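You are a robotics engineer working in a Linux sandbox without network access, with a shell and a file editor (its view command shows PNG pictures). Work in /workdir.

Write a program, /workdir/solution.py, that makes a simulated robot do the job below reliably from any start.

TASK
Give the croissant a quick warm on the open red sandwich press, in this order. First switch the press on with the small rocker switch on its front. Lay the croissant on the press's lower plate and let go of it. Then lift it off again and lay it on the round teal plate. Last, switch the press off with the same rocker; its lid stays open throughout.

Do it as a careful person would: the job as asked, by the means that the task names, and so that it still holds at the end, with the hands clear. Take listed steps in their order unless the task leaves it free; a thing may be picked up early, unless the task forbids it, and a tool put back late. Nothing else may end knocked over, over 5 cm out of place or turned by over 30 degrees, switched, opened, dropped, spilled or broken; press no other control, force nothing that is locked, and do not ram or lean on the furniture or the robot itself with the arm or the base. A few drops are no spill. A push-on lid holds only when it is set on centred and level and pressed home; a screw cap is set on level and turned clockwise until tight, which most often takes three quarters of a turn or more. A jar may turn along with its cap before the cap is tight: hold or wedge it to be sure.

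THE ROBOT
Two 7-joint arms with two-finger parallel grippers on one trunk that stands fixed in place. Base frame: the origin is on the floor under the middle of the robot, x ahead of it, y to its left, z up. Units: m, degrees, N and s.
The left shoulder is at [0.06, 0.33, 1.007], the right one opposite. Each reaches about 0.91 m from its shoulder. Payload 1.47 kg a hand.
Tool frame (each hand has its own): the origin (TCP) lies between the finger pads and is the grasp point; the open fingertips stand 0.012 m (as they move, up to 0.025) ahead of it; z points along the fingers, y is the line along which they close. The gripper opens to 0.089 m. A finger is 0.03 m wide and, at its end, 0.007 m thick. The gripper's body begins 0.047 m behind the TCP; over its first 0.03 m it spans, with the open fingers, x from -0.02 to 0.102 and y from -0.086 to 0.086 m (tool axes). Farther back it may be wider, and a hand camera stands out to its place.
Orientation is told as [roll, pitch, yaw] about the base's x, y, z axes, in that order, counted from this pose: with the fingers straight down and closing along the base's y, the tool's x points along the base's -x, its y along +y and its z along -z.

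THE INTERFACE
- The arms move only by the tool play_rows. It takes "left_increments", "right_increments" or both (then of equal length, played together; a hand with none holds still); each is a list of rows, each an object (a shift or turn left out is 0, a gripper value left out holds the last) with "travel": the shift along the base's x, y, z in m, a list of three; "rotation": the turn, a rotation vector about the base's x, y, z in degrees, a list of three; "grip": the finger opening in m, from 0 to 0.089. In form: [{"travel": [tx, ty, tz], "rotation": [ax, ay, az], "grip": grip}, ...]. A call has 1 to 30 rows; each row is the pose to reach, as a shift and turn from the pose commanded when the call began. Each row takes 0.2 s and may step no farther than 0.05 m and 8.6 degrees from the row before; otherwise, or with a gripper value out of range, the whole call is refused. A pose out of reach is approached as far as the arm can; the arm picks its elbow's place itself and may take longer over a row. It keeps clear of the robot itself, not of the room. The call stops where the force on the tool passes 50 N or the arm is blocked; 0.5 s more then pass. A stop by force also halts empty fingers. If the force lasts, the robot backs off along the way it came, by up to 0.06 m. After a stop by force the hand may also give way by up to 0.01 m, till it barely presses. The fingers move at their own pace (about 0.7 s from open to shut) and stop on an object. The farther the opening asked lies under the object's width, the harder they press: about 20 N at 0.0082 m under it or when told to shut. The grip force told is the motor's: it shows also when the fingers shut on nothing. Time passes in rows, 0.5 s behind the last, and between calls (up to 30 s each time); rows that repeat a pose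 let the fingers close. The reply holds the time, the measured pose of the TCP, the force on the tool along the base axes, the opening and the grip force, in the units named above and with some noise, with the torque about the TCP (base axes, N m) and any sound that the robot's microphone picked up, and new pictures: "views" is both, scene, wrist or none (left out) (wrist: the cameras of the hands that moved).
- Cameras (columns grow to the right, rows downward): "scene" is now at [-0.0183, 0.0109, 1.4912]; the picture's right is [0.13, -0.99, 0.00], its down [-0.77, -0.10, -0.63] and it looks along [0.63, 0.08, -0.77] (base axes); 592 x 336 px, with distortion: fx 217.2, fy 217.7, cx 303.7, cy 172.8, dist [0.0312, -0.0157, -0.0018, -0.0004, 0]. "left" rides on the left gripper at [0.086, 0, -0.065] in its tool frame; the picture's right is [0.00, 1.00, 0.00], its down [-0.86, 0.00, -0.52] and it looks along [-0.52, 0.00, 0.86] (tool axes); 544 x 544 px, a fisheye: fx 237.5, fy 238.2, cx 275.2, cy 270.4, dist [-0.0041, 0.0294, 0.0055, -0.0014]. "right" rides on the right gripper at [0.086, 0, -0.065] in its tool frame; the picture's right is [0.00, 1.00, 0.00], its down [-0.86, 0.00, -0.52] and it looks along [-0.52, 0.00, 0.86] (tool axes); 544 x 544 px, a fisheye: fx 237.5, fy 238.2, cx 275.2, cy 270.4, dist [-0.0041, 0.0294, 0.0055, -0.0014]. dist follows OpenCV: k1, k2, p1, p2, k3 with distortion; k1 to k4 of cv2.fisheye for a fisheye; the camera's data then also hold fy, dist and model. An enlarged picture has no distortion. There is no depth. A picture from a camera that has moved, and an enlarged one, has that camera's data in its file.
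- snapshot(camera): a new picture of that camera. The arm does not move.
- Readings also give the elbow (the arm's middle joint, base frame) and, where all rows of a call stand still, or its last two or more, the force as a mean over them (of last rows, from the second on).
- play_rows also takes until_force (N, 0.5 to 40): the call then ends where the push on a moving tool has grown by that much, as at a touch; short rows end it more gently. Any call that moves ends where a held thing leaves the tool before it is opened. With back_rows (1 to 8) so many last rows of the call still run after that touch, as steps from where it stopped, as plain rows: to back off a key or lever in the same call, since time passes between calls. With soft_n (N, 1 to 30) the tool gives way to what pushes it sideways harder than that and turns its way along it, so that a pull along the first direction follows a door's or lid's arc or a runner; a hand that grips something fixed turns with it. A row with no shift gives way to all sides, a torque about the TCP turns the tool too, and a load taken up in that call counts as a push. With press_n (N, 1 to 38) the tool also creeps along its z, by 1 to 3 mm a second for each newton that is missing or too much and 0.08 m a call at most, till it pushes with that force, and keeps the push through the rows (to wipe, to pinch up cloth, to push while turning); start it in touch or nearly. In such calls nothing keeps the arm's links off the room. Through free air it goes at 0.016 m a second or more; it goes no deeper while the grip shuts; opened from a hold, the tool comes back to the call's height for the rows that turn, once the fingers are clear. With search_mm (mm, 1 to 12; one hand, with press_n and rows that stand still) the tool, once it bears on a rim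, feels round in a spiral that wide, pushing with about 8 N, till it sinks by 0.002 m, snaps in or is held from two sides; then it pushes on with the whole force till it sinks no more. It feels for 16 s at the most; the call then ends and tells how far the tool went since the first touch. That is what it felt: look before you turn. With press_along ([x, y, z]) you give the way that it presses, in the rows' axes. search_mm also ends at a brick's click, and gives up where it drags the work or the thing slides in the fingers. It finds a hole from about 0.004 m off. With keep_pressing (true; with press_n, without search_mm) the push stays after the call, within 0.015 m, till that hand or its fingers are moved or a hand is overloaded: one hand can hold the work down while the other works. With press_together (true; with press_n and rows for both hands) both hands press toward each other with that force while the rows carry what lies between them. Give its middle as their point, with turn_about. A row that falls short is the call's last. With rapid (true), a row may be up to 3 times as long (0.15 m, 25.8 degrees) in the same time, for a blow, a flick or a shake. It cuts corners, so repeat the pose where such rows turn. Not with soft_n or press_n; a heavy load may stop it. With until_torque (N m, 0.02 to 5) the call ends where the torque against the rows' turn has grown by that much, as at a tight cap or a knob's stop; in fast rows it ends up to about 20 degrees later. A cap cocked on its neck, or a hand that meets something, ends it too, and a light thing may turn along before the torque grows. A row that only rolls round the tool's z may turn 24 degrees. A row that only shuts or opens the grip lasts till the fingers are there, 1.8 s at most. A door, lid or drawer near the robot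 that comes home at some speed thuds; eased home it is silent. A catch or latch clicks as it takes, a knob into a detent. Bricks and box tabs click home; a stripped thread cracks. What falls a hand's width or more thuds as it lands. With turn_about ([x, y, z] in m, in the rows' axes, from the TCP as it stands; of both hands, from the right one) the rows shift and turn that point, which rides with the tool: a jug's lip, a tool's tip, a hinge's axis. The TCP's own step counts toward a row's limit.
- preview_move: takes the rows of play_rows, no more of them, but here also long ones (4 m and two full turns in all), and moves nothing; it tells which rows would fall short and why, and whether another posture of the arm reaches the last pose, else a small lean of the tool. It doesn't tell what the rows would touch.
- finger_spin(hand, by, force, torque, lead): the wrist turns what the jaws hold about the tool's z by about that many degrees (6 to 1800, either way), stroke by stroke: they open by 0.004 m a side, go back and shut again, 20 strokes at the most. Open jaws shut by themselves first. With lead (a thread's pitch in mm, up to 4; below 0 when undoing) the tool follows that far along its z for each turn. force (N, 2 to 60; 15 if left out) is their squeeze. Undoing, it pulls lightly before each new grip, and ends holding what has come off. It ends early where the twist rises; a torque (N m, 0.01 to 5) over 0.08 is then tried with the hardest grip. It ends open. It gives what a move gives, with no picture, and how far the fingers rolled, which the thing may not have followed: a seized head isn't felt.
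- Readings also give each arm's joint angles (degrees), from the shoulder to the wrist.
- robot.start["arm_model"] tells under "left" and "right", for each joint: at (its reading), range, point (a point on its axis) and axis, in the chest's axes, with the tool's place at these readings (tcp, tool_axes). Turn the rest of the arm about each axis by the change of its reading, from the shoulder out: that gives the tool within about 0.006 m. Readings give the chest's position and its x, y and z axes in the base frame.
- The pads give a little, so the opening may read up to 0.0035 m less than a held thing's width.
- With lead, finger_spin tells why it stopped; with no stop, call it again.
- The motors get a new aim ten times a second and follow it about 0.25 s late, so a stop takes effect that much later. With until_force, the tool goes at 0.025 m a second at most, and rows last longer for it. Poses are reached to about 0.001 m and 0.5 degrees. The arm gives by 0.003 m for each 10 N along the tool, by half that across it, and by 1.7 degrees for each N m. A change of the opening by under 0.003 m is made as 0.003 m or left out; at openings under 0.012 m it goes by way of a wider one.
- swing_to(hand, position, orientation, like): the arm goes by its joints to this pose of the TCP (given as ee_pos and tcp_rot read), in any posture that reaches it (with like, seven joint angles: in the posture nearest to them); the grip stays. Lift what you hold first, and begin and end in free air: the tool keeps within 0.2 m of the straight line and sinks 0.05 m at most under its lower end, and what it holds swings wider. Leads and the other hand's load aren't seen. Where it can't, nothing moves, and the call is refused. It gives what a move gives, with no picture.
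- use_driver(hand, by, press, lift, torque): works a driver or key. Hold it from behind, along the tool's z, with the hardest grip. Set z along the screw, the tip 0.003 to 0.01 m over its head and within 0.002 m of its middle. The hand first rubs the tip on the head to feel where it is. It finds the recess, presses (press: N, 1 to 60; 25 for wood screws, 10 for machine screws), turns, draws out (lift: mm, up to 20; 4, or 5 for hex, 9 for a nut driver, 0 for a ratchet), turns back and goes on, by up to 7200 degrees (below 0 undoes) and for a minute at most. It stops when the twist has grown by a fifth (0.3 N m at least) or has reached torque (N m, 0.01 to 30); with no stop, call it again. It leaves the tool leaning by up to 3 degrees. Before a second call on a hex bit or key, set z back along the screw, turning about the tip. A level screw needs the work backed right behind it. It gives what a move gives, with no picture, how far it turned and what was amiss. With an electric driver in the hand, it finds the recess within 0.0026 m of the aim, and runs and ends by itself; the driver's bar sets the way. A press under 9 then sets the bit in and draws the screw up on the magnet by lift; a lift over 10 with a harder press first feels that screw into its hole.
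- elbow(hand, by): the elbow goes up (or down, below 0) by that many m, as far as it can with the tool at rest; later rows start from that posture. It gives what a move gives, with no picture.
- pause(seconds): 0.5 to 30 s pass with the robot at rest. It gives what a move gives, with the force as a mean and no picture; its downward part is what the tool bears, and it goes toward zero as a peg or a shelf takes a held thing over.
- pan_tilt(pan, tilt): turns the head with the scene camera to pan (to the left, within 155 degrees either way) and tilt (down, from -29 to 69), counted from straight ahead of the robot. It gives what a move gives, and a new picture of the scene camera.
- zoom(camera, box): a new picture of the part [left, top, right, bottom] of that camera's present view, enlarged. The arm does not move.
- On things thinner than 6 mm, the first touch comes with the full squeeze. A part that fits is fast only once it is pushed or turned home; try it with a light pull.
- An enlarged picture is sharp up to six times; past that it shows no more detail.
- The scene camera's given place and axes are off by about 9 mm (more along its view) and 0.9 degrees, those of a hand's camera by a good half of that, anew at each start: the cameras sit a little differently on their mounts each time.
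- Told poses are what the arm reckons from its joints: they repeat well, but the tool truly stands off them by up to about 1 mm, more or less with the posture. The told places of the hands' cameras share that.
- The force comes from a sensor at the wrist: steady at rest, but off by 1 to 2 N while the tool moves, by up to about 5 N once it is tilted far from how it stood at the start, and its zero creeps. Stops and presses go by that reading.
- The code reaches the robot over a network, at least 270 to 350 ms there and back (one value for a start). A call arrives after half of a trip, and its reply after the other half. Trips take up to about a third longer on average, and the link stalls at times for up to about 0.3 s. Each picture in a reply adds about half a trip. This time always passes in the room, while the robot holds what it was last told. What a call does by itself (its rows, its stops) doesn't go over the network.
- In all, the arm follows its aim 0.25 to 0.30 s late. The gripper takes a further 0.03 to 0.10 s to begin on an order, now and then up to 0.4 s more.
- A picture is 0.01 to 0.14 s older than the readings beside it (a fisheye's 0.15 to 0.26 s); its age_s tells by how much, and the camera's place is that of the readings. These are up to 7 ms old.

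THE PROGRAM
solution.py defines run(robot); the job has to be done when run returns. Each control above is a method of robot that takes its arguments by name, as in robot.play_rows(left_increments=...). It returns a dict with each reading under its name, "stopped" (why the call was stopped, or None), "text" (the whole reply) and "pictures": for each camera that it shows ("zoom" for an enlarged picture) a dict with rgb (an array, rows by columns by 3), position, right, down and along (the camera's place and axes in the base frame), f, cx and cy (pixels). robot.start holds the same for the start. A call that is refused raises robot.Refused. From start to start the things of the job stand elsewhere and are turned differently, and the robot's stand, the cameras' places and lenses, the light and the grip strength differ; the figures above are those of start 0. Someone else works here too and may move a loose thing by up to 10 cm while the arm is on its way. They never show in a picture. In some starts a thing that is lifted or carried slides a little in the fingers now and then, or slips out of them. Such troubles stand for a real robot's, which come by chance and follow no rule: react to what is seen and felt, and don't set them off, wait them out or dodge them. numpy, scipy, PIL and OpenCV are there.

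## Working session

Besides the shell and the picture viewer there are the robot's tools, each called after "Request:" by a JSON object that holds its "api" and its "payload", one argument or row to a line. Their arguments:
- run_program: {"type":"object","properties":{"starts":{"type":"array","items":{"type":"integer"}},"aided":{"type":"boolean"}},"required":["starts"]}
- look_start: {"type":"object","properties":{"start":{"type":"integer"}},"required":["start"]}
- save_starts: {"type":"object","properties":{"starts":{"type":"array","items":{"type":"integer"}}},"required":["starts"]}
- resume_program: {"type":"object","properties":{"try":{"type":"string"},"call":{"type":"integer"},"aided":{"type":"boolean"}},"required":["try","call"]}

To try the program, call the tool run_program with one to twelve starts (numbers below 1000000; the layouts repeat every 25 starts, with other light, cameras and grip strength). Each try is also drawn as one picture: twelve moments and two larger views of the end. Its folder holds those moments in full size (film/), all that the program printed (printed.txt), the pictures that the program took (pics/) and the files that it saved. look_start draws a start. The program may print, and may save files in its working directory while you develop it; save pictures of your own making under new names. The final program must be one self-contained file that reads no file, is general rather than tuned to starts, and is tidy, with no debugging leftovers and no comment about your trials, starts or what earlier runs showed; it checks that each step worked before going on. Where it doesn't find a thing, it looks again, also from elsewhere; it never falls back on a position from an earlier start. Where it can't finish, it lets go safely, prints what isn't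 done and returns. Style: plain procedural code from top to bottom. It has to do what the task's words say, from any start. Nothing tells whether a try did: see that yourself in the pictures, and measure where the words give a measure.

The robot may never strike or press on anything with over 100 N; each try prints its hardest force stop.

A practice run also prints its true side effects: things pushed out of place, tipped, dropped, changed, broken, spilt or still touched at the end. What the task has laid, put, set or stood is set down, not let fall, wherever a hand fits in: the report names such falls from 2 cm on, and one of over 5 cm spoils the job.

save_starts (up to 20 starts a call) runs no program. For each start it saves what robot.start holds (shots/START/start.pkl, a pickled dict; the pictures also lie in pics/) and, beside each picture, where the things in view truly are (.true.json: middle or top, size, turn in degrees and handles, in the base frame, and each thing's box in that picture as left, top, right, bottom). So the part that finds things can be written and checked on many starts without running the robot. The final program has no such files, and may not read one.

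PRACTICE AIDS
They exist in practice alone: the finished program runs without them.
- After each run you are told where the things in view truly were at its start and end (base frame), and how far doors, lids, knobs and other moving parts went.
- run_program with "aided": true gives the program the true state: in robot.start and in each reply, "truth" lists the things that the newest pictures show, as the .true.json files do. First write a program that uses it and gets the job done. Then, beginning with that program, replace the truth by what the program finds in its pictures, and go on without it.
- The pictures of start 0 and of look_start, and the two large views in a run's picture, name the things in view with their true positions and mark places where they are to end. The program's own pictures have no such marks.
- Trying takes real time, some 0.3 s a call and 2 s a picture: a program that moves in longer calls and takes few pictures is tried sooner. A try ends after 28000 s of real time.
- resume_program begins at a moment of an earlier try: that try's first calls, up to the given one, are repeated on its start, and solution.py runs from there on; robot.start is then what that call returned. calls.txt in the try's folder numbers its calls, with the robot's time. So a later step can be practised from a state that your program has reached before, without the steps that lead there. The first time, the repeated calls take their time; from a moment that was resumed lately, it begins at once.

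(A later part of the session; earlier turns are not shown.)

```bash
cd /workdir/dev; wc -l p*.py; cat p1_head.py p2_see.py
```

```text
   14 p1_head.py
  349 p2_see.py
  227 p3_plan.py
  222 p4_move.py
  254 p5_job.py
 1066 total
"""Warm the croissant on the open sandwich press and lay it on the teal plate.

Lengths are in metres and angles in degrees. A pose is a pair (position, axes) in the base frame.
The press's own frame has its origin under the middle of the lower plate, u towards the hinge,
v to the left and the height z of the base frame.
"""
import itertools

import cv2
import numpy as np
from scipy.ndimage import map_coordinates
from scipy.optimize import least_squares
from scipy.spatial.transform import Rotation, Slerp

WORKTOP = 0.9
UP = np.array([0.0, 0.0, 1.0])
HANDS = {'left': 1, 'right': -1}

# The sandwich press and the worktop's front edge, in the press's frame.
GRILL_HALF = (0.102, 0.135)
GRILL_TOP = WORKTOP + 0.058
PRESS_FRONT = -0.1145
PRESS_SIDE = 0.15
WORKTOP_EDGE = -0.35
ROCKER_FACE = -0.123
ROCKER_MIDDLE = WORKTOP + 0.028
ROCKER_LEVER = 0.007
LAMP_LIT = 0.14
WARMING_SECONDS = 3

PLATE_RADIUS = 0.095
PLATE_WELL = WORKTOP + 0.006
PLATE_RIM = WORKTOP + 0.016

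# The croissant is modelled as a slightly bent chain of balls.
CROISSANT_HALF_HEIGHT = 0.027
CHAIN_ALONG = np.linspace(-0.058, 0.058, 15)
CHAIN_RADIUS = 0.0318 - 0.0192 * np.abs(CHAIN_ALONG / 0.058) ** 1.44
CHAIN_BEND = 0.0166 * (CHAIN_ALONG / 0.058) ** 2


# ---------------------------------------------------------------- geometry

def turn(axes, degrees):
    return Rotation.from_euler(axes, degrees, degrees=True).as_matrix()


def heading_of(vector):
    return np.degrees(np.arctan2(vector[1], vector[0]))


def wrap(degrees, period=360):
    return (degrees + period / 2) % period - period / 2


def tool_axes(heading, tilt):
    """The fingers lean from straight down towards the heading, with the camera on top."""
    return turn('ZY', [heading, -tilt]) @ np.diag([1.0, -1.0, -1.0])


def to_base(frame, points):
    return frame[0] + np.asarray(points, float) @ frame[1].T


def to_frame(frame, points):
    return (np.asarray(points, float) - frame[0]) @ frame[1]


def grid(*axes):
    return np.stack(np.meshgrid(*axes, indexing='ij'), -1).reshape(-1, len(axes)).astype(float)


# ---------------------------------------------------------------- pictures

def project(pic, points):
    """Columns and rows at which points of the base frame show; negative where they are out of view."""
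    offset = np.asarray(points, float) - pic['position']
    x, y, z = offset @ pic['right'], offset @ pic['down'], offset @ pic['along']
    k = pic['dist']
    radius = np.hypot(x, y) + 1e-9
    angle = np.arctan2(radius, z)
    if pic['model'] == 'fisheye':
        bent = angle * (1 + k[0] * angle ** 2 + k[1] * angle ** 4 + k[2] * angle ** 6 + k[3] * angle ** 8)
        a, b = x * bent / radius, y * bent / radius
        seen = bent * pic['f'] < 0.485 * pic['rgb'].shape[1]
    else:
        seen = angle < 1.05
        a, b = x / np.where(seen, z, 1), y / np.where(seen, z, 1)
        r2 = a * a + b * b
        gain = 1 + k[0] * r2 + k[1] * r2 ** 2 + k[4] * r2 ** 3
        a, b = (a * gain + 2 * k[2] * a * b + k[3] * (r2 + 2 * a * a),
                b * gain + 2 * k[3] * a * b + k[2] * (r2 + 2 * b * b))
    return np.where(seen, pic['cx'] + pic['f'] * a, -9), np.where(seen, pic['cy'] + pic['fy'] * b, -9)


def sight_lines(pic, pixels):
    """Unit vectors of the base frame through pixels given as (column, row)."""
    lens = np.array([[pic['f'], 0, pic['cx']], [0, pic['fy'], pic['cy']], [0, 0, 1]])
    undo = cv2.fisheye.undistortPoints if pic['model'] == 'fisheye' else cv2.undistortPoints
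    flat = undo(np.asarray(pixels, float).reshape(-1, 1, 2), lens, np.asarray(pic['dist'], float))[:, 0]
    lines = flat[:, :1] * pic['right'] + flat[:, 1:] * pic['down'] + pic['along']
    return lines / np.linalg.norm(lines, axis=1, keepdims=True)


def on_level(pic, pixels, height):
    """Where the pixels lie if they are at this height."""
    lines = sight_lines(pic, pixels)
    return pic['position'] + lines * (height - pic['position'][2]) / np.minimum(lines[:, 2:], -0.05)


def sample(pic, layer, points, unseen=0.0):
    """The values of one of the picture's layers at points of the base frame."""
    columns, rows = project(pic, points)
    return map_coordinates(pic[layer], [rows, columns], order=1, cval=unseen)


def with_colours(picture):
    """The picture with layers for the colours that matter, taken relative to its own white."""
    rgb = cv2.GaussianBlur(picture['rgb'].astype(np.float32), (0, 0), 0.7)
    spots = rgb[::4, ::4].reshape(-1, 3)
    paleness = spots.min(axis=1)
    low, high = np.percentile(paleness, [78, 95])
    white = np.median(spots[(paleness >= low) & (paleness <= high)], axis=0)
    hue, saturation, value = cv2.split(cv2.cvtColor(rgb / np.maximum(white, 1), cv2.COLOR_RGB2HSV))
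    layers = {
        'value': value,
        'saturation': saturation,
        'dark': np.clip((0.58 - value) / 0.22, 0, 1) * np.clip((0.75 - saturation * (value > 0.25)) / 0.3, 0, 1),
        'red': ((hue < 12) | (hue > 330)) & (saturation > 0.42) & (value > 0.25),
        'crust': (hue > 13) & (hue < 52) & (saturation > 0.43) & (value > 0.25),
        'teal': (hue > 145) & (hue < 203) & (saturation > 0.13) & (value > 0.4),
        'pale': (saturation < 0.3) & (value > 0.68),
    }
    return {**picture, **{name: layer.astype(np.float32) for name, layer in layers.items()}}


def outlines(pic, layer, least_area):
    """The outlines of the largest patches of one colour, as pixels.

    Left out are the bites that shine and shadow leave, and where the edge of the view cuts a patch off.
    """
    half = np.array(pic[layer].shape[::-1]) / 2
    view_shape = 2 if pic['model'] == 'fisheye' else np.inf
    mask = pic[layer].astype(np.uint8)
    mask = cv2.morphologyEx(mask, cv2.MORPH_OPEN, np.ones((3, 3), np.uint8))
    mask = cv2.morphologyEx(mask, cv2.MORPH_CLOSE, np.ones((5, 5), np.uint8))
    found = []
    for outline in sorted(cv2.findContours(mask, cv2.RETR_EXTERNAL, cv2.CHAIN_APPROX_NONE)[0], key=cv2.contourArea)[-5:]:
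        area = cv2.contourArea(outline)
        hull = cv2.polylines(np.zeros_like(mask), [cv2.convexHull(outline)], True, 1, int(3 + np.sqrt(area) / 14))
        pixels = outline[hull[outline[:, 0, 1], outline[:, 0, 0]] > 0, 0]
        pixels = pixels[np.linalg.norm(pixels / half - 1, view_shape, axis=1) < 0.975]
        if area >= least_area and len(pixels) > 15:
            found.append(pixels)
    return found


# ---------------------------------------------------------------- finding things

def press_match(pic, guesses, gap):
    """How well each guess (x, y, heading) explains a black plate with a red front and a black lid."""
    depth, width = GRILL_HALF
    front = grid([-depth], np.linspace(-0.125, 0.125, 12), [GRILL_TOP - 0.009])
    back = grid([depth], [-0.13, -0.115, 0.115, 0.13], [GRILL_TOP - 0.003])
    left = grid(np.linspace(-0.08, 0.09, 6), [width], [GRILL_TOP - 0.005])
    edge = np.vstack([front, back, left, left * [1, -1, 1]])
    outward = gap * np.repeat([[-1, 0, 0], [1, 0, 0], [0, 1, 0], [0, -1, 0]], [12, 4, 6, 6], axis=0)
    face = grid([PRESS_FRONT], np.linspace(-0.12, 0.12, 12), [ROCKER_MIDDLE + 0.004])
    plate = grid([-0.06, 0, 0.06], [-0.1, 0, 0.1], [GRILL_TOP])
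    lid = grid([0.145], [-0.09, 0, 0.09], [GRILL_TOP + 0.08, GRILL_TOP + 0.12])
    axes = turn('z', guesses[:, 2:]).transpose(0, 2, 1)
    origins = guesses[:, None] * [1, 1, 0]

    def mean(layer, points, unseen=0.0):
        return sample(pic, layer, origins + points @ axes, unseen).mean(axis=1)

    return (0.45 * (mean('dark', edge - outward) - mean('dark', edge + outward, 1.0))
            + 0.3 * (mean('red', face) - mean('red', face - [0.025, 0, 0]))
            + 0.15 * mean('dark', plate) + 0.1 * mean('dark', lid))


def find_press(pic):
    """The press's frame and how well it fits (at most 1), or None."""
    rows, columns = np.nonzero(pic['red'])
    if len(rows) < 30:
        return None
    pixels = np.stack([columns, rows], axis=1)[::max(1, len(rows) // 120)]
    guesses = np.array([[*(spot - turn('z', heading) @ [PRESS_FRONT, v, 0])[:2], heading]
                        for heading in range(-80, 81, 10) for v in (-0.09, -0.03, 0.03, 0.09)
                        for spot in on_level(pic, pixels, ROCKER_MIDDLE)])
    best = guesses[np.argmax(press_match(pic, guesses, 0.025))]
    steps = grid(*[np.arange(-3, 4)] * 3) * [1, 1, 350]
    for step, gap in ((0.008, 0.02), (0.004, 0.012), (0.002, 0.007), (0.001, 0.004), (0.0005, 0.003)):
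        guesses = best + steps * step
        match = press_match(pic, guesses, gap)
        best = guesses[match > match.max() - 0.004].mean(axis=0)
    fit = press_match(pic, best[None], 0.012)[0]
    return {'frame': (best * [1, 1, 0], turn('z', best[2])), 'fit': fit} if fit > 0.6 else None


def find_rocker(pic, press):
    """The rocker is the red bump that stands out of the press's front: its v, or None."""
    us, vs = np.arange(-0.15, -0.09, 0.0005), np.arange(-0.135, 0.135, 0.0005)
    red = sample(pic, 'red', to_base(press, grid(us, vs, [ROCKER_MIDDLE]))).reshape(len(us), -1) > 0.5
    front = np.where(red.any(axis=0), us[red.argmax(axis=0)], us[-1])
    bump = [min(np.median(front[i - 26:i - 17]), np.median(front[i + 18:i + 27])) - np.median(front[i - 9:i + 10])
            for i in range(26, len(vs) - 26)]
    if max(bump) < 0.0025:
        return None
    i = 26 + int(np.argmax(bump))
    near = slice(i - 26, i + 27)
    return vs[near][front[near] < front[i] + 0.5 * max(bump)].mean()


def camera_shift(pic, pose):
    """How far a hand camera sits from its told place (tool axes), by the outline of its open fingers."""
    inner, outer, tip = 0.0445, 0.0515, 0.0125
    edge = np.vstack([grid(np.linspace(-0.01, 0.01, 5), [inner], [tip]),
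                      grid([0.0138], [0.047, 0.048, 0.049, 0.05], [tip - 0.0012]),
                      grid([0.015], [outer], np.linspace(0.003, 0.008, 3)),
                      grid([-0.015], [inner], np.linspace(-0.018, 0.006, 5))])
    outward = np.repeat([[0, -0.5, 0.7], [0.7, 0, 0.7], [0, 1, 0], [-0.7, -0.7, 0]], [5, 4, 3, 5], axis=0)
    edge, outward = (np.vstack([one, one * [1, -1, 1]]) for one in (edge, outward))
    best = np.zeros(3)
    for step, gap in ((0.002, 0.003), (0.0007, 0.0015), (0.0003, 0.001)):
        shifts = best + step * grid(*[np.arange(-6, 7)] * 3)
        inside, outside = (sample(pic, 'dark', to_base(pose, edge + side * gap * outward - shifts[:, None]))
                           for side in (-1, 1))
        match = (inside - outside).mean(axis=1)
        best = shifts[match > match.max() - 0.01].mean(axis=0)
    return {'shift': best, 'fit': match.max()}


def lamp_glow(pic, press, rocker):
    """How much brighter the pilot lamp beside the rocker is than what lies left and right of it."""
    spots = grid(np.arange(-0.121, -0.109, 0.001), rocker + np.arange(0.02, 0.03, 0.001), [ROCKER_MIDDLE])
    left, middle, right = (sample(pic, 'value', to_base(press, spots + [0, aside, 0])) for aside in (0.007, 0, -0.007))
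    return (middle - np.maximum(left, right)).max()


def find_plate(pic):
    """The middle of the teal plate's well and how much of its rim shows, or None."""
    patches = outlines(pic, 'teal', 80)
    if len(patches) > 1:
        patches.append(np.vstack(patches))
    spokes = turn('z', np.arange(0, 360, 5)[:, None])[:, :, 0]
    found = []
    for patch in patches:
        rim = on_level(pic, patch[::max(1, len(patch) // 200)], PLATE_RIM)[:, :2]
        guesses = np.median(rim, axis=0) + grid(*[np.arange(-0.1, 0.1, 0.005)] * 2)
        misses = np.linalg.norm(rim - guesses[:, None], axis=2) - PLATE_RADIUS
        guess = guesses[np.argmin(np.clip(np.abs(misses), 0, 0.01).sum(axis=1))]
        x, y = least_squares(lambda c: np.linalg.norm(rim - c, axis=1) - PLATE_RADIUS, guess,
                             loss='cauchy', f_scale=0.003).x
        inside, outside = ([x, y, PLATE_RIM] + (PLATE_RADIUS + gap) * spokes for gap in (-0.01, 0.012))
        on_rim = (sample(pic, 'teal', inside) > 0.5) & (sample(pic, 'teal', outside, 1.0) < 0.5)
        if on_rim.mean() > 0.3 and np.median(sample(pic, 'value', inside)[on_rim]) > 0.5:
            found.append({'middle': np.array([x, y, PLATE_WELL]), 'fit': on_rim.mean()})
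    return max(found, key=lambda plate: plate['fit'], default=None)


def chain_gaps(shape, origin, lines):
    """How far each sight line passes outside a croissant (x, y, z, heading, dip, bend)."""
    along = turn('ZY', shape[3:5])
    balls = shape[:3] + np.outer(CHAIN_ALONG, along[:, 0]) + np.outer(shape[5] * CHAIN_BEND, along[:, 1]) - origin
    apart = np.sqrt(np.maximum((balls ** 2).sum(axis=1) - (lines @ balls.T) ** 2, 0))
    return (apart - CHAIN_RADIUS).min(axis=1)


def support_height(world, spot):
    """The height of what lies under this spot: the press, the teal plate or the worktop."""
    u, v, _ = to_frame(world['press'], spot)
    if u > PRESS_FRONT and abs(v) < GRILL_HALF[1] + 0.01:
        return GRILL_TOP
    if world['plate'] is not None and np.linalg.norm(spot[:2] - world['plate'][:2]) < PLATE_RADIUS:
        return PLATE_WELL
    return WORKTOP


def lies_flat(world, frame):
    """Whether a croissant in this frame has one level surface right under its whole body."""
    body = to_base(frame, [[0, 0, 0], [0.045, 0, 0], [-0.045, 0, 0], [0, 0.018, 0], [0, -0.018, 0]])
    return all(abs(spot[2] - CROISSANT_HALF_HEIGHT - support_height(world, spot)) < 0.004 for spot in body)


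def could_lie_at(world, middle):
    """Whether a croissant with this middle is over the worktop, and neither sunk into it nor far above it."""
    rise = middle[2] - CROISSANT_HALF_HEIGHT - WORKTOP
    return to_frame(world['press'], middle)[0] > WORKTOP_EDGE and -0.005 < rise < 0.075


def fit_croissant(pic, outline, guess, slack):
    """Fits the chain to an outline. Height and dip may leave the guess by about slack."""
    lines = sight_lines(pic, outline[::max(1, len(outline) // 120)])
    grain = 0.0012 + 0.004 * np.linalg.norm(guess[:3] - pic['position'])

    def misses(shape):
        gaps = chain_gaps(shape, pic['position'], lines) / grain
        hidden = -np.sqrt(np.log1p(gaps ** 2))
        return np.concatenate([np.where(gaps < 0, hidden, gaps), (shape[[2, 4]] - guess[[2, 4]]) / slack * 3,
                               [10 * max(abs(shape[5]) - 1, 0)]])

    fit = least_squares(misses, guess, x_scale=[0.01, 0.01, 0.01, 10, 10, 1], loss='soft_l1', f_scale=2, max_nfev=40)
    frame = fit.x[:3], turn('ZY', fit.x[3:5])
    gaps = chain_gaps(fit.x, pic['position'], lines) / grain
    spine = to_base(frame, np.column_stack([CHAIN_ALONG, fit.x[5] * CHAIN_BEND, 0 * CHAIN_BEND]))
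    crust = sample(pic, 'crust', spine) > 0.3
    if crust.mean() < 0.45 or np.percentile(sample(pic, 'value', spine)[crust], 75) < 0.5:
        return None
    quality = np.mean(np.abs(gaps) < 1.5) - 2 * np.mean(gaps > 2.5) - 0.5 * np.mean(sample(pic, 'pale', spine))
    return {'frame': frame, 'fit': quality, 'cost': fit.cost / len(lines)}


def find_croissant(world, pic):
    """The frame of the croissant where it lies (x along it) and how well it fits, or None."""
    found = []
    for outline in outlines(pic, 'crust', 60):
        fits = []
        for height in np.array([WORKTOP, PLATE_WELL, GRILL_TOP]) + CROISSANT_HALF_HEIGHT:
            spots = on_level(pic, outline, height)
            middle = spots.mean(axis=0)
            if np.linalg.norm(middle[:2]) > 1.4 or np.ptp(spots, axis=0).max() > 0.25:
                continue
            heading = heading_of(np.linalg.eigh(np.cov(spots[:, :2].T))[1][:, 1])
            fits += [fit_croissant(pic, outline, np.array([*middle, heading + swivel, 0, bend]), [0.0005, 0.5])
                     for swivel, bend in itertools.product((0, 60, 120), (-1, 1))]
        fits = sorted(filter(None, fits), key=lambda fit: fit['cost'])
        flat = [fit for fit in fits if fit['fit'] > 0.7 and lies_flat(world, fit['frame'])]
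        if fits and not flat:
            middle, axes = fits[0]['frame']
            fits += [fit_croissant(pic, outline, np.array([*middle, heading_of(axes[:, 0]), dip, bend]), [0.03, 30])
                     for dip, bend in itertools.product((-15, 15), (-1, 1))]
        likely = [fit for fit in flat or fits if fit and fit['fit'] > 0.35 and could_lie_at(world, fit['frame'][0])]
        if likely:
            best = min(likely, key=lambda fit: fit['cost'])
            found.append({**best, 'fit': best['fit'] if flat else best['fit'] / 2})
    return max(found, key=lambda fit: fit['fit'], default=None)


def track_croissant(pic, expected):
    """The frame of a croissant that still lies much as expected, from a picture taken close to it, or None."""
    middle, axes = expected
    guess = [*middle, heading_of(axes[:, 0]), -np.degrees(np.arcsin(axes[2, 0]))]
    fits = [fit_croissant(pic, outline, np.array([*guess, bend]), [0.0005, 0.5])
            for outline in outlines(pic, 'crust', 2000) for bend in (-1, 1)]
    best = min(filter(None, fits), key=lambda fit: fit['cost'], default=None)
    return best if best and best['fit'] > 0.35 else None


def find_neighbour(views, side):
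    """The front (u) and near side (v) of a dark appliance on one side of the press, or None.

    Each view is a picture and the press's frame in it. Only what is dark in two views stands on the worktop.
    """
    us, vs = np.arange(-0.24, 0.12, 0.002), side * np.arange(0.21, 0.75, 0.002)
    spots = grid(us, vs, [WORKTOP + 0.012])
    votes = sum((sample(pic, 'value', to_base(press, spots), 1.0) < 0.36)
                * (sample(pic, 'saturation', to_base(press, spots)) < 0.45) for pic, press in views)
    dark = (votes >= min(2, len(views))).reshape(len(us), -1).astype(np.uint8)
    dark = cv2.morphologyEx(dark, cv2.MORPH_OPEN, np.ones((7, 7), np.uint8)).ravel() > 0
    if dark.sum() < 60:
        return None
    return spots[dark, 0].min(), side * (side * spots[dark, 1]).min()
```

```bash
cd /workdir/dev; cat p3_plan.py p4_move.py
```

```text
# ---------------------------------------------------------------- planning

SHOULDER = np.array([0.06, 0.33, 1.007])
WRIST_BEHIND_TCP = 0.247
WRIST_ASIDE = 0.076
LONGEST_ARM = 0.643
SHORTEST_ARM = 0.26
OPEN = 0.089
HOVER = 0.065
SOFT_HOLD = 0.056
CARRY_HEIGHT = 0.025
LEADING_EDGE = np.array([0.015, 0.0, 0.025])
LOWEST_EDGE = np.array([-0.015, 0.0, 0.025])


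def hand_balls(opening):
    """The gripper as balls (x, y, z, radius) in its tool frame."""
    half = opening / 2
    tip = 0.025 - 0.013 * (opening / OPEN) ** 4
    side = np.array([[0.0115, half + 0.0035, tip - 0.0035, 0.0035], [-0.0115, half + 0.0035, tip - 0.0035, 0.0035],
                     [0.008, half + 0.007, tip - 0.018, 0.007], [-0.008, half + 0.007, tip - 0.018, 0.007],
                     [0, half + 0.008, tip - 0.042, 0.014], [0, 0.046 + 0.64 * half, tip - 0.077, 0.012],
                     [0.012, 0.04, -0.058, 0.014], [-0.01, 0.04, -0.058, 0.014], [-0.01, 0.014, -0.058, 0.014],
                     [0, 0.02, -0.095, 0.034], [0, 0.014, -0.135, 0.037]])
    middle = np.array([[-0.043, 0, -0.092, 0.018], [-0.043, 0, -0.108, 0.018], [0.094, 0, -0.082, 0.023],
                       [0.06, 0, -0.11, 0.012], [0, 0, -0.175, 0.05], [0, 0, -0.25, 0.047]])
    return np.vstack([side, side * [1, -1, 1, 1], middle])


def croissant_balls(frame):
    """The croissant as balls in the coordinates that its frame is given in."""
    along = CHAIN_ALONG[::2]
    return np.column_stack([to_base(frame, np.outer(along, [1, 0, 0])), np.full(len(along), CROISSANT_HALF_HEIGHT)])


def obstacles(world):
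    """What stands on the worktop, as boxes (lowest corner, highest corner) in the press's frame."""
    boxes = [([PRESS_FRONT - 0.004, -PRESS_SIDE - 0.003, 0], [0.2, PRESS_SIDE + 0.003, GRILL_TOP]),
             ([0.1, -0.16, 0], [0.3, 0.16, WORKTOP + 0.4]),
             ([0.21, -2, 0], [1, 2, 2])]
    for front, side in world['neighbours']:
        low, high = sorted([side - 0.008 * np.sign(side), 2 * np.sign(side)])
        boxes += [([front - 0.008, low, 0], [1, high, WORKTOP + 0.3]),
                  ([front - 0.06, low, WORKTOP + 0.2], [1, high, WORKTOP + 0.28])]
    if world['plate'] is not None:
        u, v, _ = to_frame(world['press'], world['plate'])
        boxes.append(([u - 0.09, v - 0.09, 0], [u + 0.09, v + 0.09, (PLATE_WELL + PLATE_RIM) / 2]))
    return np.array(boxes, float)


def room_for(world, hand, positions, axes, balls, avoid=None):
    """For each tool pose: the reach left over, the gap over things below and the gap to things beside it."""
    shoulder = SHOULDER * [1, HANDS[hand], 1]
    along = axes[:, :, 2]
    flange = positions - WRIST_BEHIND_TCP * along
    inward = shoulder - flange
    inward -= along * (inward * along).sum(axis=1, keepdims=True)
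    inward /= np.linalg.norm(inward, axis=1, keepdims=True)
    stretch = np.linalg.norm(flange + WRIST_ASIDE * inward - shoulder, axis=1)
    facing = heading_of((axes[:, :, 0] + along).T) - heading_of((positions - shoulder).T)
    reach = np.where((stretch > SHORTEST_ARM) & (np.abs(wrap(facing)) < 105), LONGEST_ARM - stretch, -1)

    usable = reach > 0
    wrists = np.stack([flange + WRIST_ASIDE * (np.cos(a) * inward + np.sin(a) * np.cross(along, inward))
                       for a in (-1, 0, 1)], axis=1)[usable]
    forearms = [wrists + part * (shoulder - wrists) for part in (0, 0.13, 0.26)]
    centres = np.concatenate([positions[usable, None] + balls[:, :3] @ axes[usable].transpose(0, 2, 1), *forearms], axis=1)
    radii = np.concatenate([balls[:, 3], np.full(9, 0.05)])
    below, beside = np.full(len(reach), -1.0), np.full(len(reach), -1.0)
    low, near = centres[:, :, 2] - WORKTOP, np.ones(centres.shape[:2])
    u, v, z = to_frame(world['press'], centres).astype(np.float32).transpose(2, 0, 1)
    for lowest, highest in obstacles(world):
        gap = np.sqrt(sum(np.maximum(np.maximum(lowest[i] - c, c - highest[i]), 0) ** 2 for i, c in enumerate((u, v, z))))
        if highest[2] <= GRILL_TOP:
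            low = np.minimum(low, gap)
        else:
            near = np.minimum(near, gap)
    if avoid is not None:
        for ball in croissant_balls(avoid):
            near = np.minimum(near, np.linalg.norm(centres - ball[:3], axis=2) - ball[3] - 0.005)
    below[usable], beside[usable] = (low - radii).min(axis=1), (near - radii).min(axis=1)
    return reach, below, beside, wrap(facing)


def pose_cost(world, hand, positions, axes, balls, avoid=None):
    """Low for tool poses with reach and room to spare, infinite for impossible ones."""
    reach, below, beside, facing = room_for(world, hand, positions, axes, balls, avoid)
    cost = (1.5 * np.maximum(1 - reach / 0.04, 0) ** 2 + 2 * np.maximum(1 - beside / 0.03, 0) ** 2
            + np.maximum(1 - below / 0.007, 0) ** 2 + 0.5 * (facing / 90) ** 2)
    return np.where((reach > 0) & (below > 0.001) & (beside > 0), cost, np.inf)


def all_grasps():
    """Ways to hold the croissant across its middle: tool poses in its frame, the way out, the opening and a cost."""
    end, pitch, roll, skew = grid([0, 180], [0, 15, 25, 35, 42, 49, 55], [-27, -20, -10, 0, 10, 20, 27], [-20, -10, 0, 10, 20]).T
    axes = turn('ZXY', np.column_stack([end + skew, roll, -pitch])) @ np.diag([1.0, -1.0, -1.0])
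    depth = 0.007 + 0.007 * np.minimum((pitch / 55) ** 4 + np.abs(roll) / 27, 1)
    out = turn('ZXY', np.column_stack([end + skew, roll, -0.4 * pitch]))[:, :, 2]
    return {'position': 0.002 * axes[:, :, 0] - depth[:, None] * axes[:, :, 2], 'axes': axes, 'out': out,
            'hold': SOFT_HOLD + 0.002 * (skew / 20) ** 2,
            'cost': 1.5 * (roll / 27) ** 2 + 2.5 * (skew / 20) ** 2 + 0.5 * (pitch / 55) ** 6}


GRASPS = all_grasps()


def grasp_costs(world, hand, frames, chosen=slice(None)):
    """The cost of each chosen grasp (columns) on a croissant in each of the frames (rows)."""
    middles, turns = np.array([frame[0] for frame in frames]), np.array([frame[1] for frame in frames])
    positions = (middles[:, None] + GRASPS['position'][chosen] @ turns.transpose(0, 2, 1)).reshape(-1, 3)
    axes = (turns[:, None] @ GRASPS['axes'][chosen]).reshape(-1, 3, 3)
    out = (GRASPS['out'][chosen] @ turns.transpose(0, 2, 1)).reshape(-1, 3)
    cost = pose_cost(world, hand, positions, axes, np.vstack([hand_balls(OPEN), hand_balls(0.062)[:2], hand_balls(0.062)[11:13]]))
    usable = np.isfinite(cost)
    cost[usable] += 0.3 * pose_cost(world, hand, (positions + HOVER * out)[usable], axes[usable], hand_balls(OPEN))
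    return cost.reshape(len(frames), -1)


def lying_frames(spots):
    """Croissant frames at each spot, turned every way."""
    return [(spot + CROISSANT_HALF_HEIGHT * UP, turn('z', heading)) for spot in spots for heading in range(0, 360, 10)]


def plate_goals(world):
    frames = lying_frames([world['plate']])
    return frames, np.zeros(len(frames))


def grill_goals(world):
    """Places on the lower plate, each with the cost of being off its middle and of going on to the teal plate."""
    frames = lying_frames(to_base(world['press'], grid([-0.04, -0.025, -0.005], np.linspace(-0.06, 0.06, 5), [GRILL_TOP])))
    ends = np.array([to_frame(world['press'], to_base(frame, [[-0.068, 0, 0], [0.068, 0, 0]])) for frame in frames])
    frames = [frame for frame, pair in zip(frames, ends) if (np.abs(pair[:, :2]) < GRILL_HALF).all()]
    offsets = np.array([to_frame(world['press'], frame[0])[:2] for frame in frames])
    return frames, 0.3 * ((offsets / [0.04, 0.06]) ** 2).sum(axis=1) + onward_costs(world, frames, plate_goals(world))


def stopovers(world, goals):
    """Places to put the croissant down in between, each with the cost of going on to one of the goals."""
    if support_height(world, world['croissant'][0]) == GRILL_TOP:
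        spots = to_base(world['press'], grid([-0.035], [-0.03, 0.0, 0.04], [GRILL_TOP]))
    else:
        spots = to_base(world['press'], grid([-0.24], [-0.28, 0.0, 0.08], [WORKTOP]))
    frames = lying_frames([spot for spot in spots if np.linalg.norm(spot - world['plate']) > PLATE_RADIUS + 0.075])
    return frames, onward_costs(world, frames, goals)


def onward_costs(world, frames, goals):
    """For a croissant in each of the frames, the cost of the best way to move it to one of the goals."""
    plain = np.nonzero(GRASPS['cost'] < 1.3)[0]
    costs = []
    for hand in HANDS:
        placing = (grasp_costs(world, hand, goals[0], plain) + goals[1][:, None]).min(axis=0)
        usable = np.isfinite(placing)
        if usable.any():
            costs.append((grasp_costs(world, hand, frames, plain[usable]) + (placing + GRASPS['cost'][plain])[usable]).min(axis=1))
    return np.min(costs, axis=0) if costs else np.full(len(frames), np.inf)


def transfer_options(world, croissant, goals):
    """(cost, hand, grasp, goal frame) for moving the croissant to one of the goals, the best first."""
    frames = [frame for frame, cost in zip(*goals) if np.isfinite(cost)]
    options = []
    for hand in HANDS:
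        taking = grasp_costs(world, hand, [croissant])[0] + GRASPS['cost']
        usable = np.array([grasp for grasp in np.argsort(taking)[:80] if np.isfinite(taking[grasp])])
        if len(usable) == 0 or not frames:
            continue
        swivel = np.abs(wrap(np.array([heading_of(frame[1][:, 0]) for frame in frames]) - heading_of(croissant[1][:, 0])))
        total = grasp_costs(world, hand, frames, usable) + taking[usable]
        total += (goals[1][np.isfinite(goals[1])] + 0.2 * (swivel / 90) ** 2 + 3 * (swivel > 150))[:, None]
        options += [(costs.min(), hand, grasp, frames[costs.argmin()]) for grasp, costs in zip(usable, total.T)]
    return sorted((option for option in options if np.isfinite(option[0])), key=lambda option: option[0])


def between(start, end, parts):
    """Tool axes these parts of the way from start to end."""
    swivel = Rotation.from_matrix(end @ start.T).as_rotvec()
    return Rotation.from_rotvec(np.outer(parts, swivel)).as_matrix() @ start


def find_route(world, hand, start, end, balls, avoid=None, low=False):
    """Tool poses from start to end that keep clear of everything, by way of one corner if need be, or None."""
    ends = room_for(world, hand, np.array([start[0], end[0]]), np.array([start[1], end[1]]), balls, avoid)
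    need_below, need_beside = min(0.02, ends[1].min() - 0.001), min(0.025, ends[2].min() - 0.001)
    lifts = np.arange(0, 0.161, 0.01 if low else 0.02)
    corners = [((start[0] + end[0]) / 2 + world['press'][1] @ [u, v, 0], part) for u, v, part in
               sorted(grid([0, 0.05, -0.05, -0.1, -0.16, -0.23], [0, -0.08, 0.08, -0.16, 0.16], [0.5, 0, 1]).tolist(),
                      key=lambda way: np.hypot(way[0], way[1]) + 0.1 * abs(way[2] - 0.5))]
    parts = np.linspace(0, 1, 25)
    for corner, part in corners:
        positions = np.column_stack([np.interp(parts, [0, 0.5, 1], column) for column in zip(start[0], corner, end[0])])
        if low:
            positions[:, 2] = min(start[0][2], end[0][2])
        axes = between(start[1], end[1], np.interp(parts, [0, 0.5, 1], [0, part, 1]))
        lifted = (positions[:, None] + np.outer(lifts, UP)).reshape(-1, 3)
        reach, below, beside, _ = room_for(world, hand, lifted, np.repeat(axes, len(lifts), axis=0), balls, avoid)
        free = ((reach > 0) & (below > need_below) & (beside > need_beside)).reshape(len(parts), -1)
        needed = np.pad(free.argmax(axis=1), 1, 'edge')
        chosen = np.maximum(needed[1:-1], np.maximum(needed[:-2], needed[2:]))
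        if free[np.arange(len(parts)), chosen].all():
            positions[:, 2] += lifts[chosen]
            return [*zip(positions[1:-1], axes[1:-1]), end]
    return None


def grasp_pose(frame, grasp, out=0.0):
    """The tool's pose for a grasp on a croissant in this frame, or that far out from it."""
    return to_base(frame, GRASPS['position'][grasp] + out * GRASPS['out'][grasp]), frame[1] @ GRASPS['axes'][grasp]


def pushing_pose(world, tilt, edge, spot):
    """The pose of a shut hand that has this edge of its fingertips at a spot of the press's frame."""
    axes = world['press'][1] @ tool_axes(0, tilt)
    return to_base(world['press'], spot) - axes @ edge, axes


def choose_pusher(world, edge, spot):
    """The best (hand, tilt) for lowering this edge of the shut fingertips to a spot of the press's frame, or None."""
    options = []
    for hand, tilt in itertools.product(HANDS, range(15, 51, 5)):
        poses = [pushing_pose(world, tilt, edge, spot + rise * UP) for rise in (0, 0.03, HOVER)]
        costs = pose_cost(world, hand, *map(np.array, zip(*poses)), hand_balls(0), world['croissant'])
        options.append((costs.max() + 0.02 * abs(tilt - 25), hand, tilt))
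    return min(options)[1:] if np.isfinite(min(options)[0]) else None


# ---------------------------------------------------------------- moving

FREE_STEP = 0.025
CARRY_STEP = 0.015
GENTLE_STEP = 0.0015
ROWS_A_CALL = 28
TOLD_ZERO_AXES = np.diag([-1.0, 1.0, -1.0])


def order(world, control, **arguments):
    """Uses one of the robot's controls and keeps the readings of its reply. A refusal counts as a stop."""
    robot = world['robot']
    try:
        reply = getattr(robot, control)(**arguments)
    except robot.Refused as refusal:
        return {'stopped': str(refusal), 'text': ''}
    world['readings'] = {**world['readings'], **reply}
    return reply


def pose_of(world, hand):
    readings = world['readings']
    return np.array(readings[f'{hand}_ee_pos']), turn('xyz', readings[f'{hand}_tcp_rot']) @ TOLD_ZERO_AXES


def shifted(pose, offset):
    return pose[0] + offset, pose[1]


def degrees_between(first, second):
    return np.degrees(Rotation.from_matrix(first[1] @ second[1].T).magnitude())


def is_near(first, second, distance, degrees):
    return np.linalg.norm(first[0] - second[0]) < distance and degrees_between(first, second) < degrees


def rows_for(world, hand, poses):
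    position, axes = pose_of(world, hand)
    rows = [{'travel': (pose[0] - position).tolist(),
             'rotation': Rotation.from_matrix(pose[1] @ axes.T).as_rotvec(degrees=True).tolist()} for pose in poses]
    return {f'{hand}_increments': rows}


def in_steps(poses, step):
    """Poses along a route, at most this far apart and turned by at most 2 degrees plus 2 for each centimetre."""
    positions = np.array([pose[0] for pose in poses])
    turns = Rotation.from_matrix([pose[1] for pose in poses])
    swivels = np.degrees((turns[1:] * turns[:-1].inv()).magnitude())
    rows = np.maximum(np.linalg.norm(np.diff(positions, axis=0), axis=1) / step, swivels / (2 + 200 * step))
    times = np.concatenate([[0], np.cumsum(rows + 1e-6)])
    ticks = np.linspace(0, times[-1], int(np.ceil(times[-1])) + 1)[1:]
    return list(zip(np.column_stack([np.interp(ticks, times, column) for column in positions.T]),
                    Slerp(times, turns)(ticks).as_matrix()))


def follow(world, hand, poses, step=FREE_STEP, **guard):
    """Moves a hand through the poses. True if it got to the last one without a stop."""
    steps = in_steps([pose_of(world, hand), *poses], step)
    for first in range(0, len(steps), ROWS_A_CALL):
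        part = steps[first:first + ROWS_A_CALL]
        reply = order(world, 'play_rows', **rows_for(world, hand, part), **guard)
        if reply['stopped'] or not is_near(pose_of(world, hand), part[-1], 0.006, 1.5):
            return False
    return True


def would_reach(world, hand, poses):
    reply = order(world, 'preview_move', **rows_for(world, hand, poses))
    return not reply['stopped'] and 'would fall short' not in reply['text']


def set_fingers(world, hand, opening):
    if abs(world['readings'][f'{hand}_gripper_width'] - opening) > 0.002:
        order(world, 'play_rows', **{f'{hand}_increments': [{'grip': float(opening)}]})


def free_route(world, hand, pose):
    """A route for the empty hand that leaves the croissant alone, or None."""
    balls = hand_balls(world['readings'][f'{hand}_gripper_width'])
    return find_route(world, hand, pose_of(world, hand), pose, balls, world['croissant'])


def go_to(world, hand, pose):
    route = free_route(world, hand, pose)
    return route is not None and would_reach(world, hand, route) and follow(world, hand, route)


def park(world, hand):
    """Takes a hand back beside the trunk, from where its camera overlooks the worktop."""
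    side = HANDS[hand]
    parked = np.array([0.38, 0.42 * side, 1.22]), tool_axes(-5 * side, 45)
    if is_near(pose_of(world, hand), parked, 0.02, 5):
        return
    if world['press'] is not None and not go_to(world, hand, parked):
        position, axes = pose_of(world, hand)
        back = position - 0.05 * axes[:, 2] + 0.04 * UP
        follow(world, hand, [(back, axes), (back + [-0.1, 0, 0.1], axes)], until_force=10)
    orientation = Rotation.from_matrix(parked[1] @ TOLD_ZERO_AXES).as_euler('xyz', degrees=True)
    order(world, 'swing_to', hand=hand, position=parked[0].tolist(), orientation=orientation.tolist(),
          like=[-20 * side, -35, 0, 125, 0, 55, 0])


def other(hand):
    return 'left' if hand == 'right' else 'right'


def make_way_for(world, hand):
    park(world, other(hand))


# ---------------------------------------------------------------- looking around

def look(world, camera):
    """A new picture, with a hand camera's place corrected as far as it has been measured."""
    pic = with_colours(order(world, 'snapshot', camera=camera)['pictures'][camera])
    if camera in HANDS:
        pic['position'] = pic['position'] + pose_of(world, camera)[1] @ world['camera_shift'][camera]
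    return pic


def note_plate(world, plate):
    if plate:
        world['plate'] = plate['middle']
    return plate is not None


def note_croissant(world, croissant):
    """Keeps a newly found frame of the croissant, with its ends told apart as before."""
    if croissant:
        middle, axes = croissant['frame']
        flipped = world['croissant'] is not None and axes[:, 0] @ world['croissant'][1][:, 0] < 0
        world['croissant'] = middle, axes * [-1, -1, 1] if flipped else axes
    return croissant is not None


def note_loose_things(world, pic):
    """Takes the places of the teal plate and the croissant from a picture. True if it shows the croissant."""
    note_plate(world, find_plate(pic))
    return note_croissant(world, find_croissant(world, pic))


def survey(world):
    """Looks for the things that aren't known, from the parked hands and with the head turned further and further."""
    for hand in ('left', 'right', 'left'):
        park(world, hand)
    pics = [look(world, hand) for hand in HANDS]
    for pan, tilt in ((0, 42), (35, 42), (-35, 42), (0, 28), (70, 42), (-70, 42)):
        pics.append(with_colours(order(world, 'pan_tilt', pan=pan, tilt=tilt)['pictures']['scene']))
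        if world['press'] is None:
            world['views'] = [(pic, press['frame']) for pic in pics for press in [find_press(pic)] if press]
            if not world['views']:
                continue
            world['press'] = min(world['views'], key=lambda view: np.linalg.norm(view[1][0] - view[0]['position']))[1]
        if world['plate'] is None:
            note_plate(world, best_found(pics, find_plate))
        if world['croissant'] is None:
            note_croissant(world, best_found(pics, lambda pic: find_croissant(world, pic)))
        if world['plate'] is not None and world['croissant'] is not None:
            return True
    return False


def best_found(pics, finder):
    return max(filter(None, map(finder, pics)), key=lambda thing: thing['fit'], default=None)


def note_neighbours(world):
    """Keeps the hands out of the appliances beside the press, and out of the space beyond the teal plate."""
    v = to_frame(world['press'], world['plate'])[1]
    seen = [find_neighbour(world['views'], side) for side in (-1, 1)]
    world['neighbours'] = [*filter(None, seen), (PRESS_FRONT - 0.03, v + np.sign(v) * (PLATE_RADIUS + 0.025))]


def inspect_press(world, hand, v):
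    """Looks at the press's front from close by, and measures where the hand's camera sits. Gives the picture, or None."""
    make_way_for(world, hand)
    set_fingers(world, hand, OPEN)
    if not go_to(world, hand, (to_base(world['press'], [-0.24, v, WORKTOP + 0.14]), world['press'][1] @ tool_axes(0, 40))):
        return None
    pic, pose = look(world, hand), pose_of(world, hand)
    measured = camera_shift(pic, pose)
    if measured['fit'] > 0.5:
        world['camera_shift'][hand] = world['camera_shift'][hand] + measured['shift']
        pic['position'] = pic['position'] + pose[1] @ measured['shift']
    press = find_press(pic)
    if press is None:
        return None
    world['press'] = press['frame']
    rocker = find_rocker(pic, world['press'])
    if rocker is not None:
        world['rocker'] = rocker
    note_loose_things(world, pic)
    return pic


def get_bearings(world):
    """Finds the things of the job from afar, then the press's exact place and its rocker from close by."""
    if not survey(world):
        return False
    note_neighbours(world)
    for viewpoints in ((('left', 0.12), ('right', -0.09)), (('left', -0.07), ('right', 0.07))):
        for hand, v in viewpoints:
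            pic = inspect_press(world, hand, v)
            if pic:
                world['views'].append((pic, world['press']))
        if world['rocker'] is not None:
            note_neighbours(world)
            return True
    return False


def find_again(world, hand):
    """Looks for the croissant with this hand's camera, and if that fails with all cameras."""
    if note_loose_things(world, look(world, hand)):
        return True
    make_way_for(world, hand)
    park(world, hand)
    world['croissant'] = None
    return survey(world)
```

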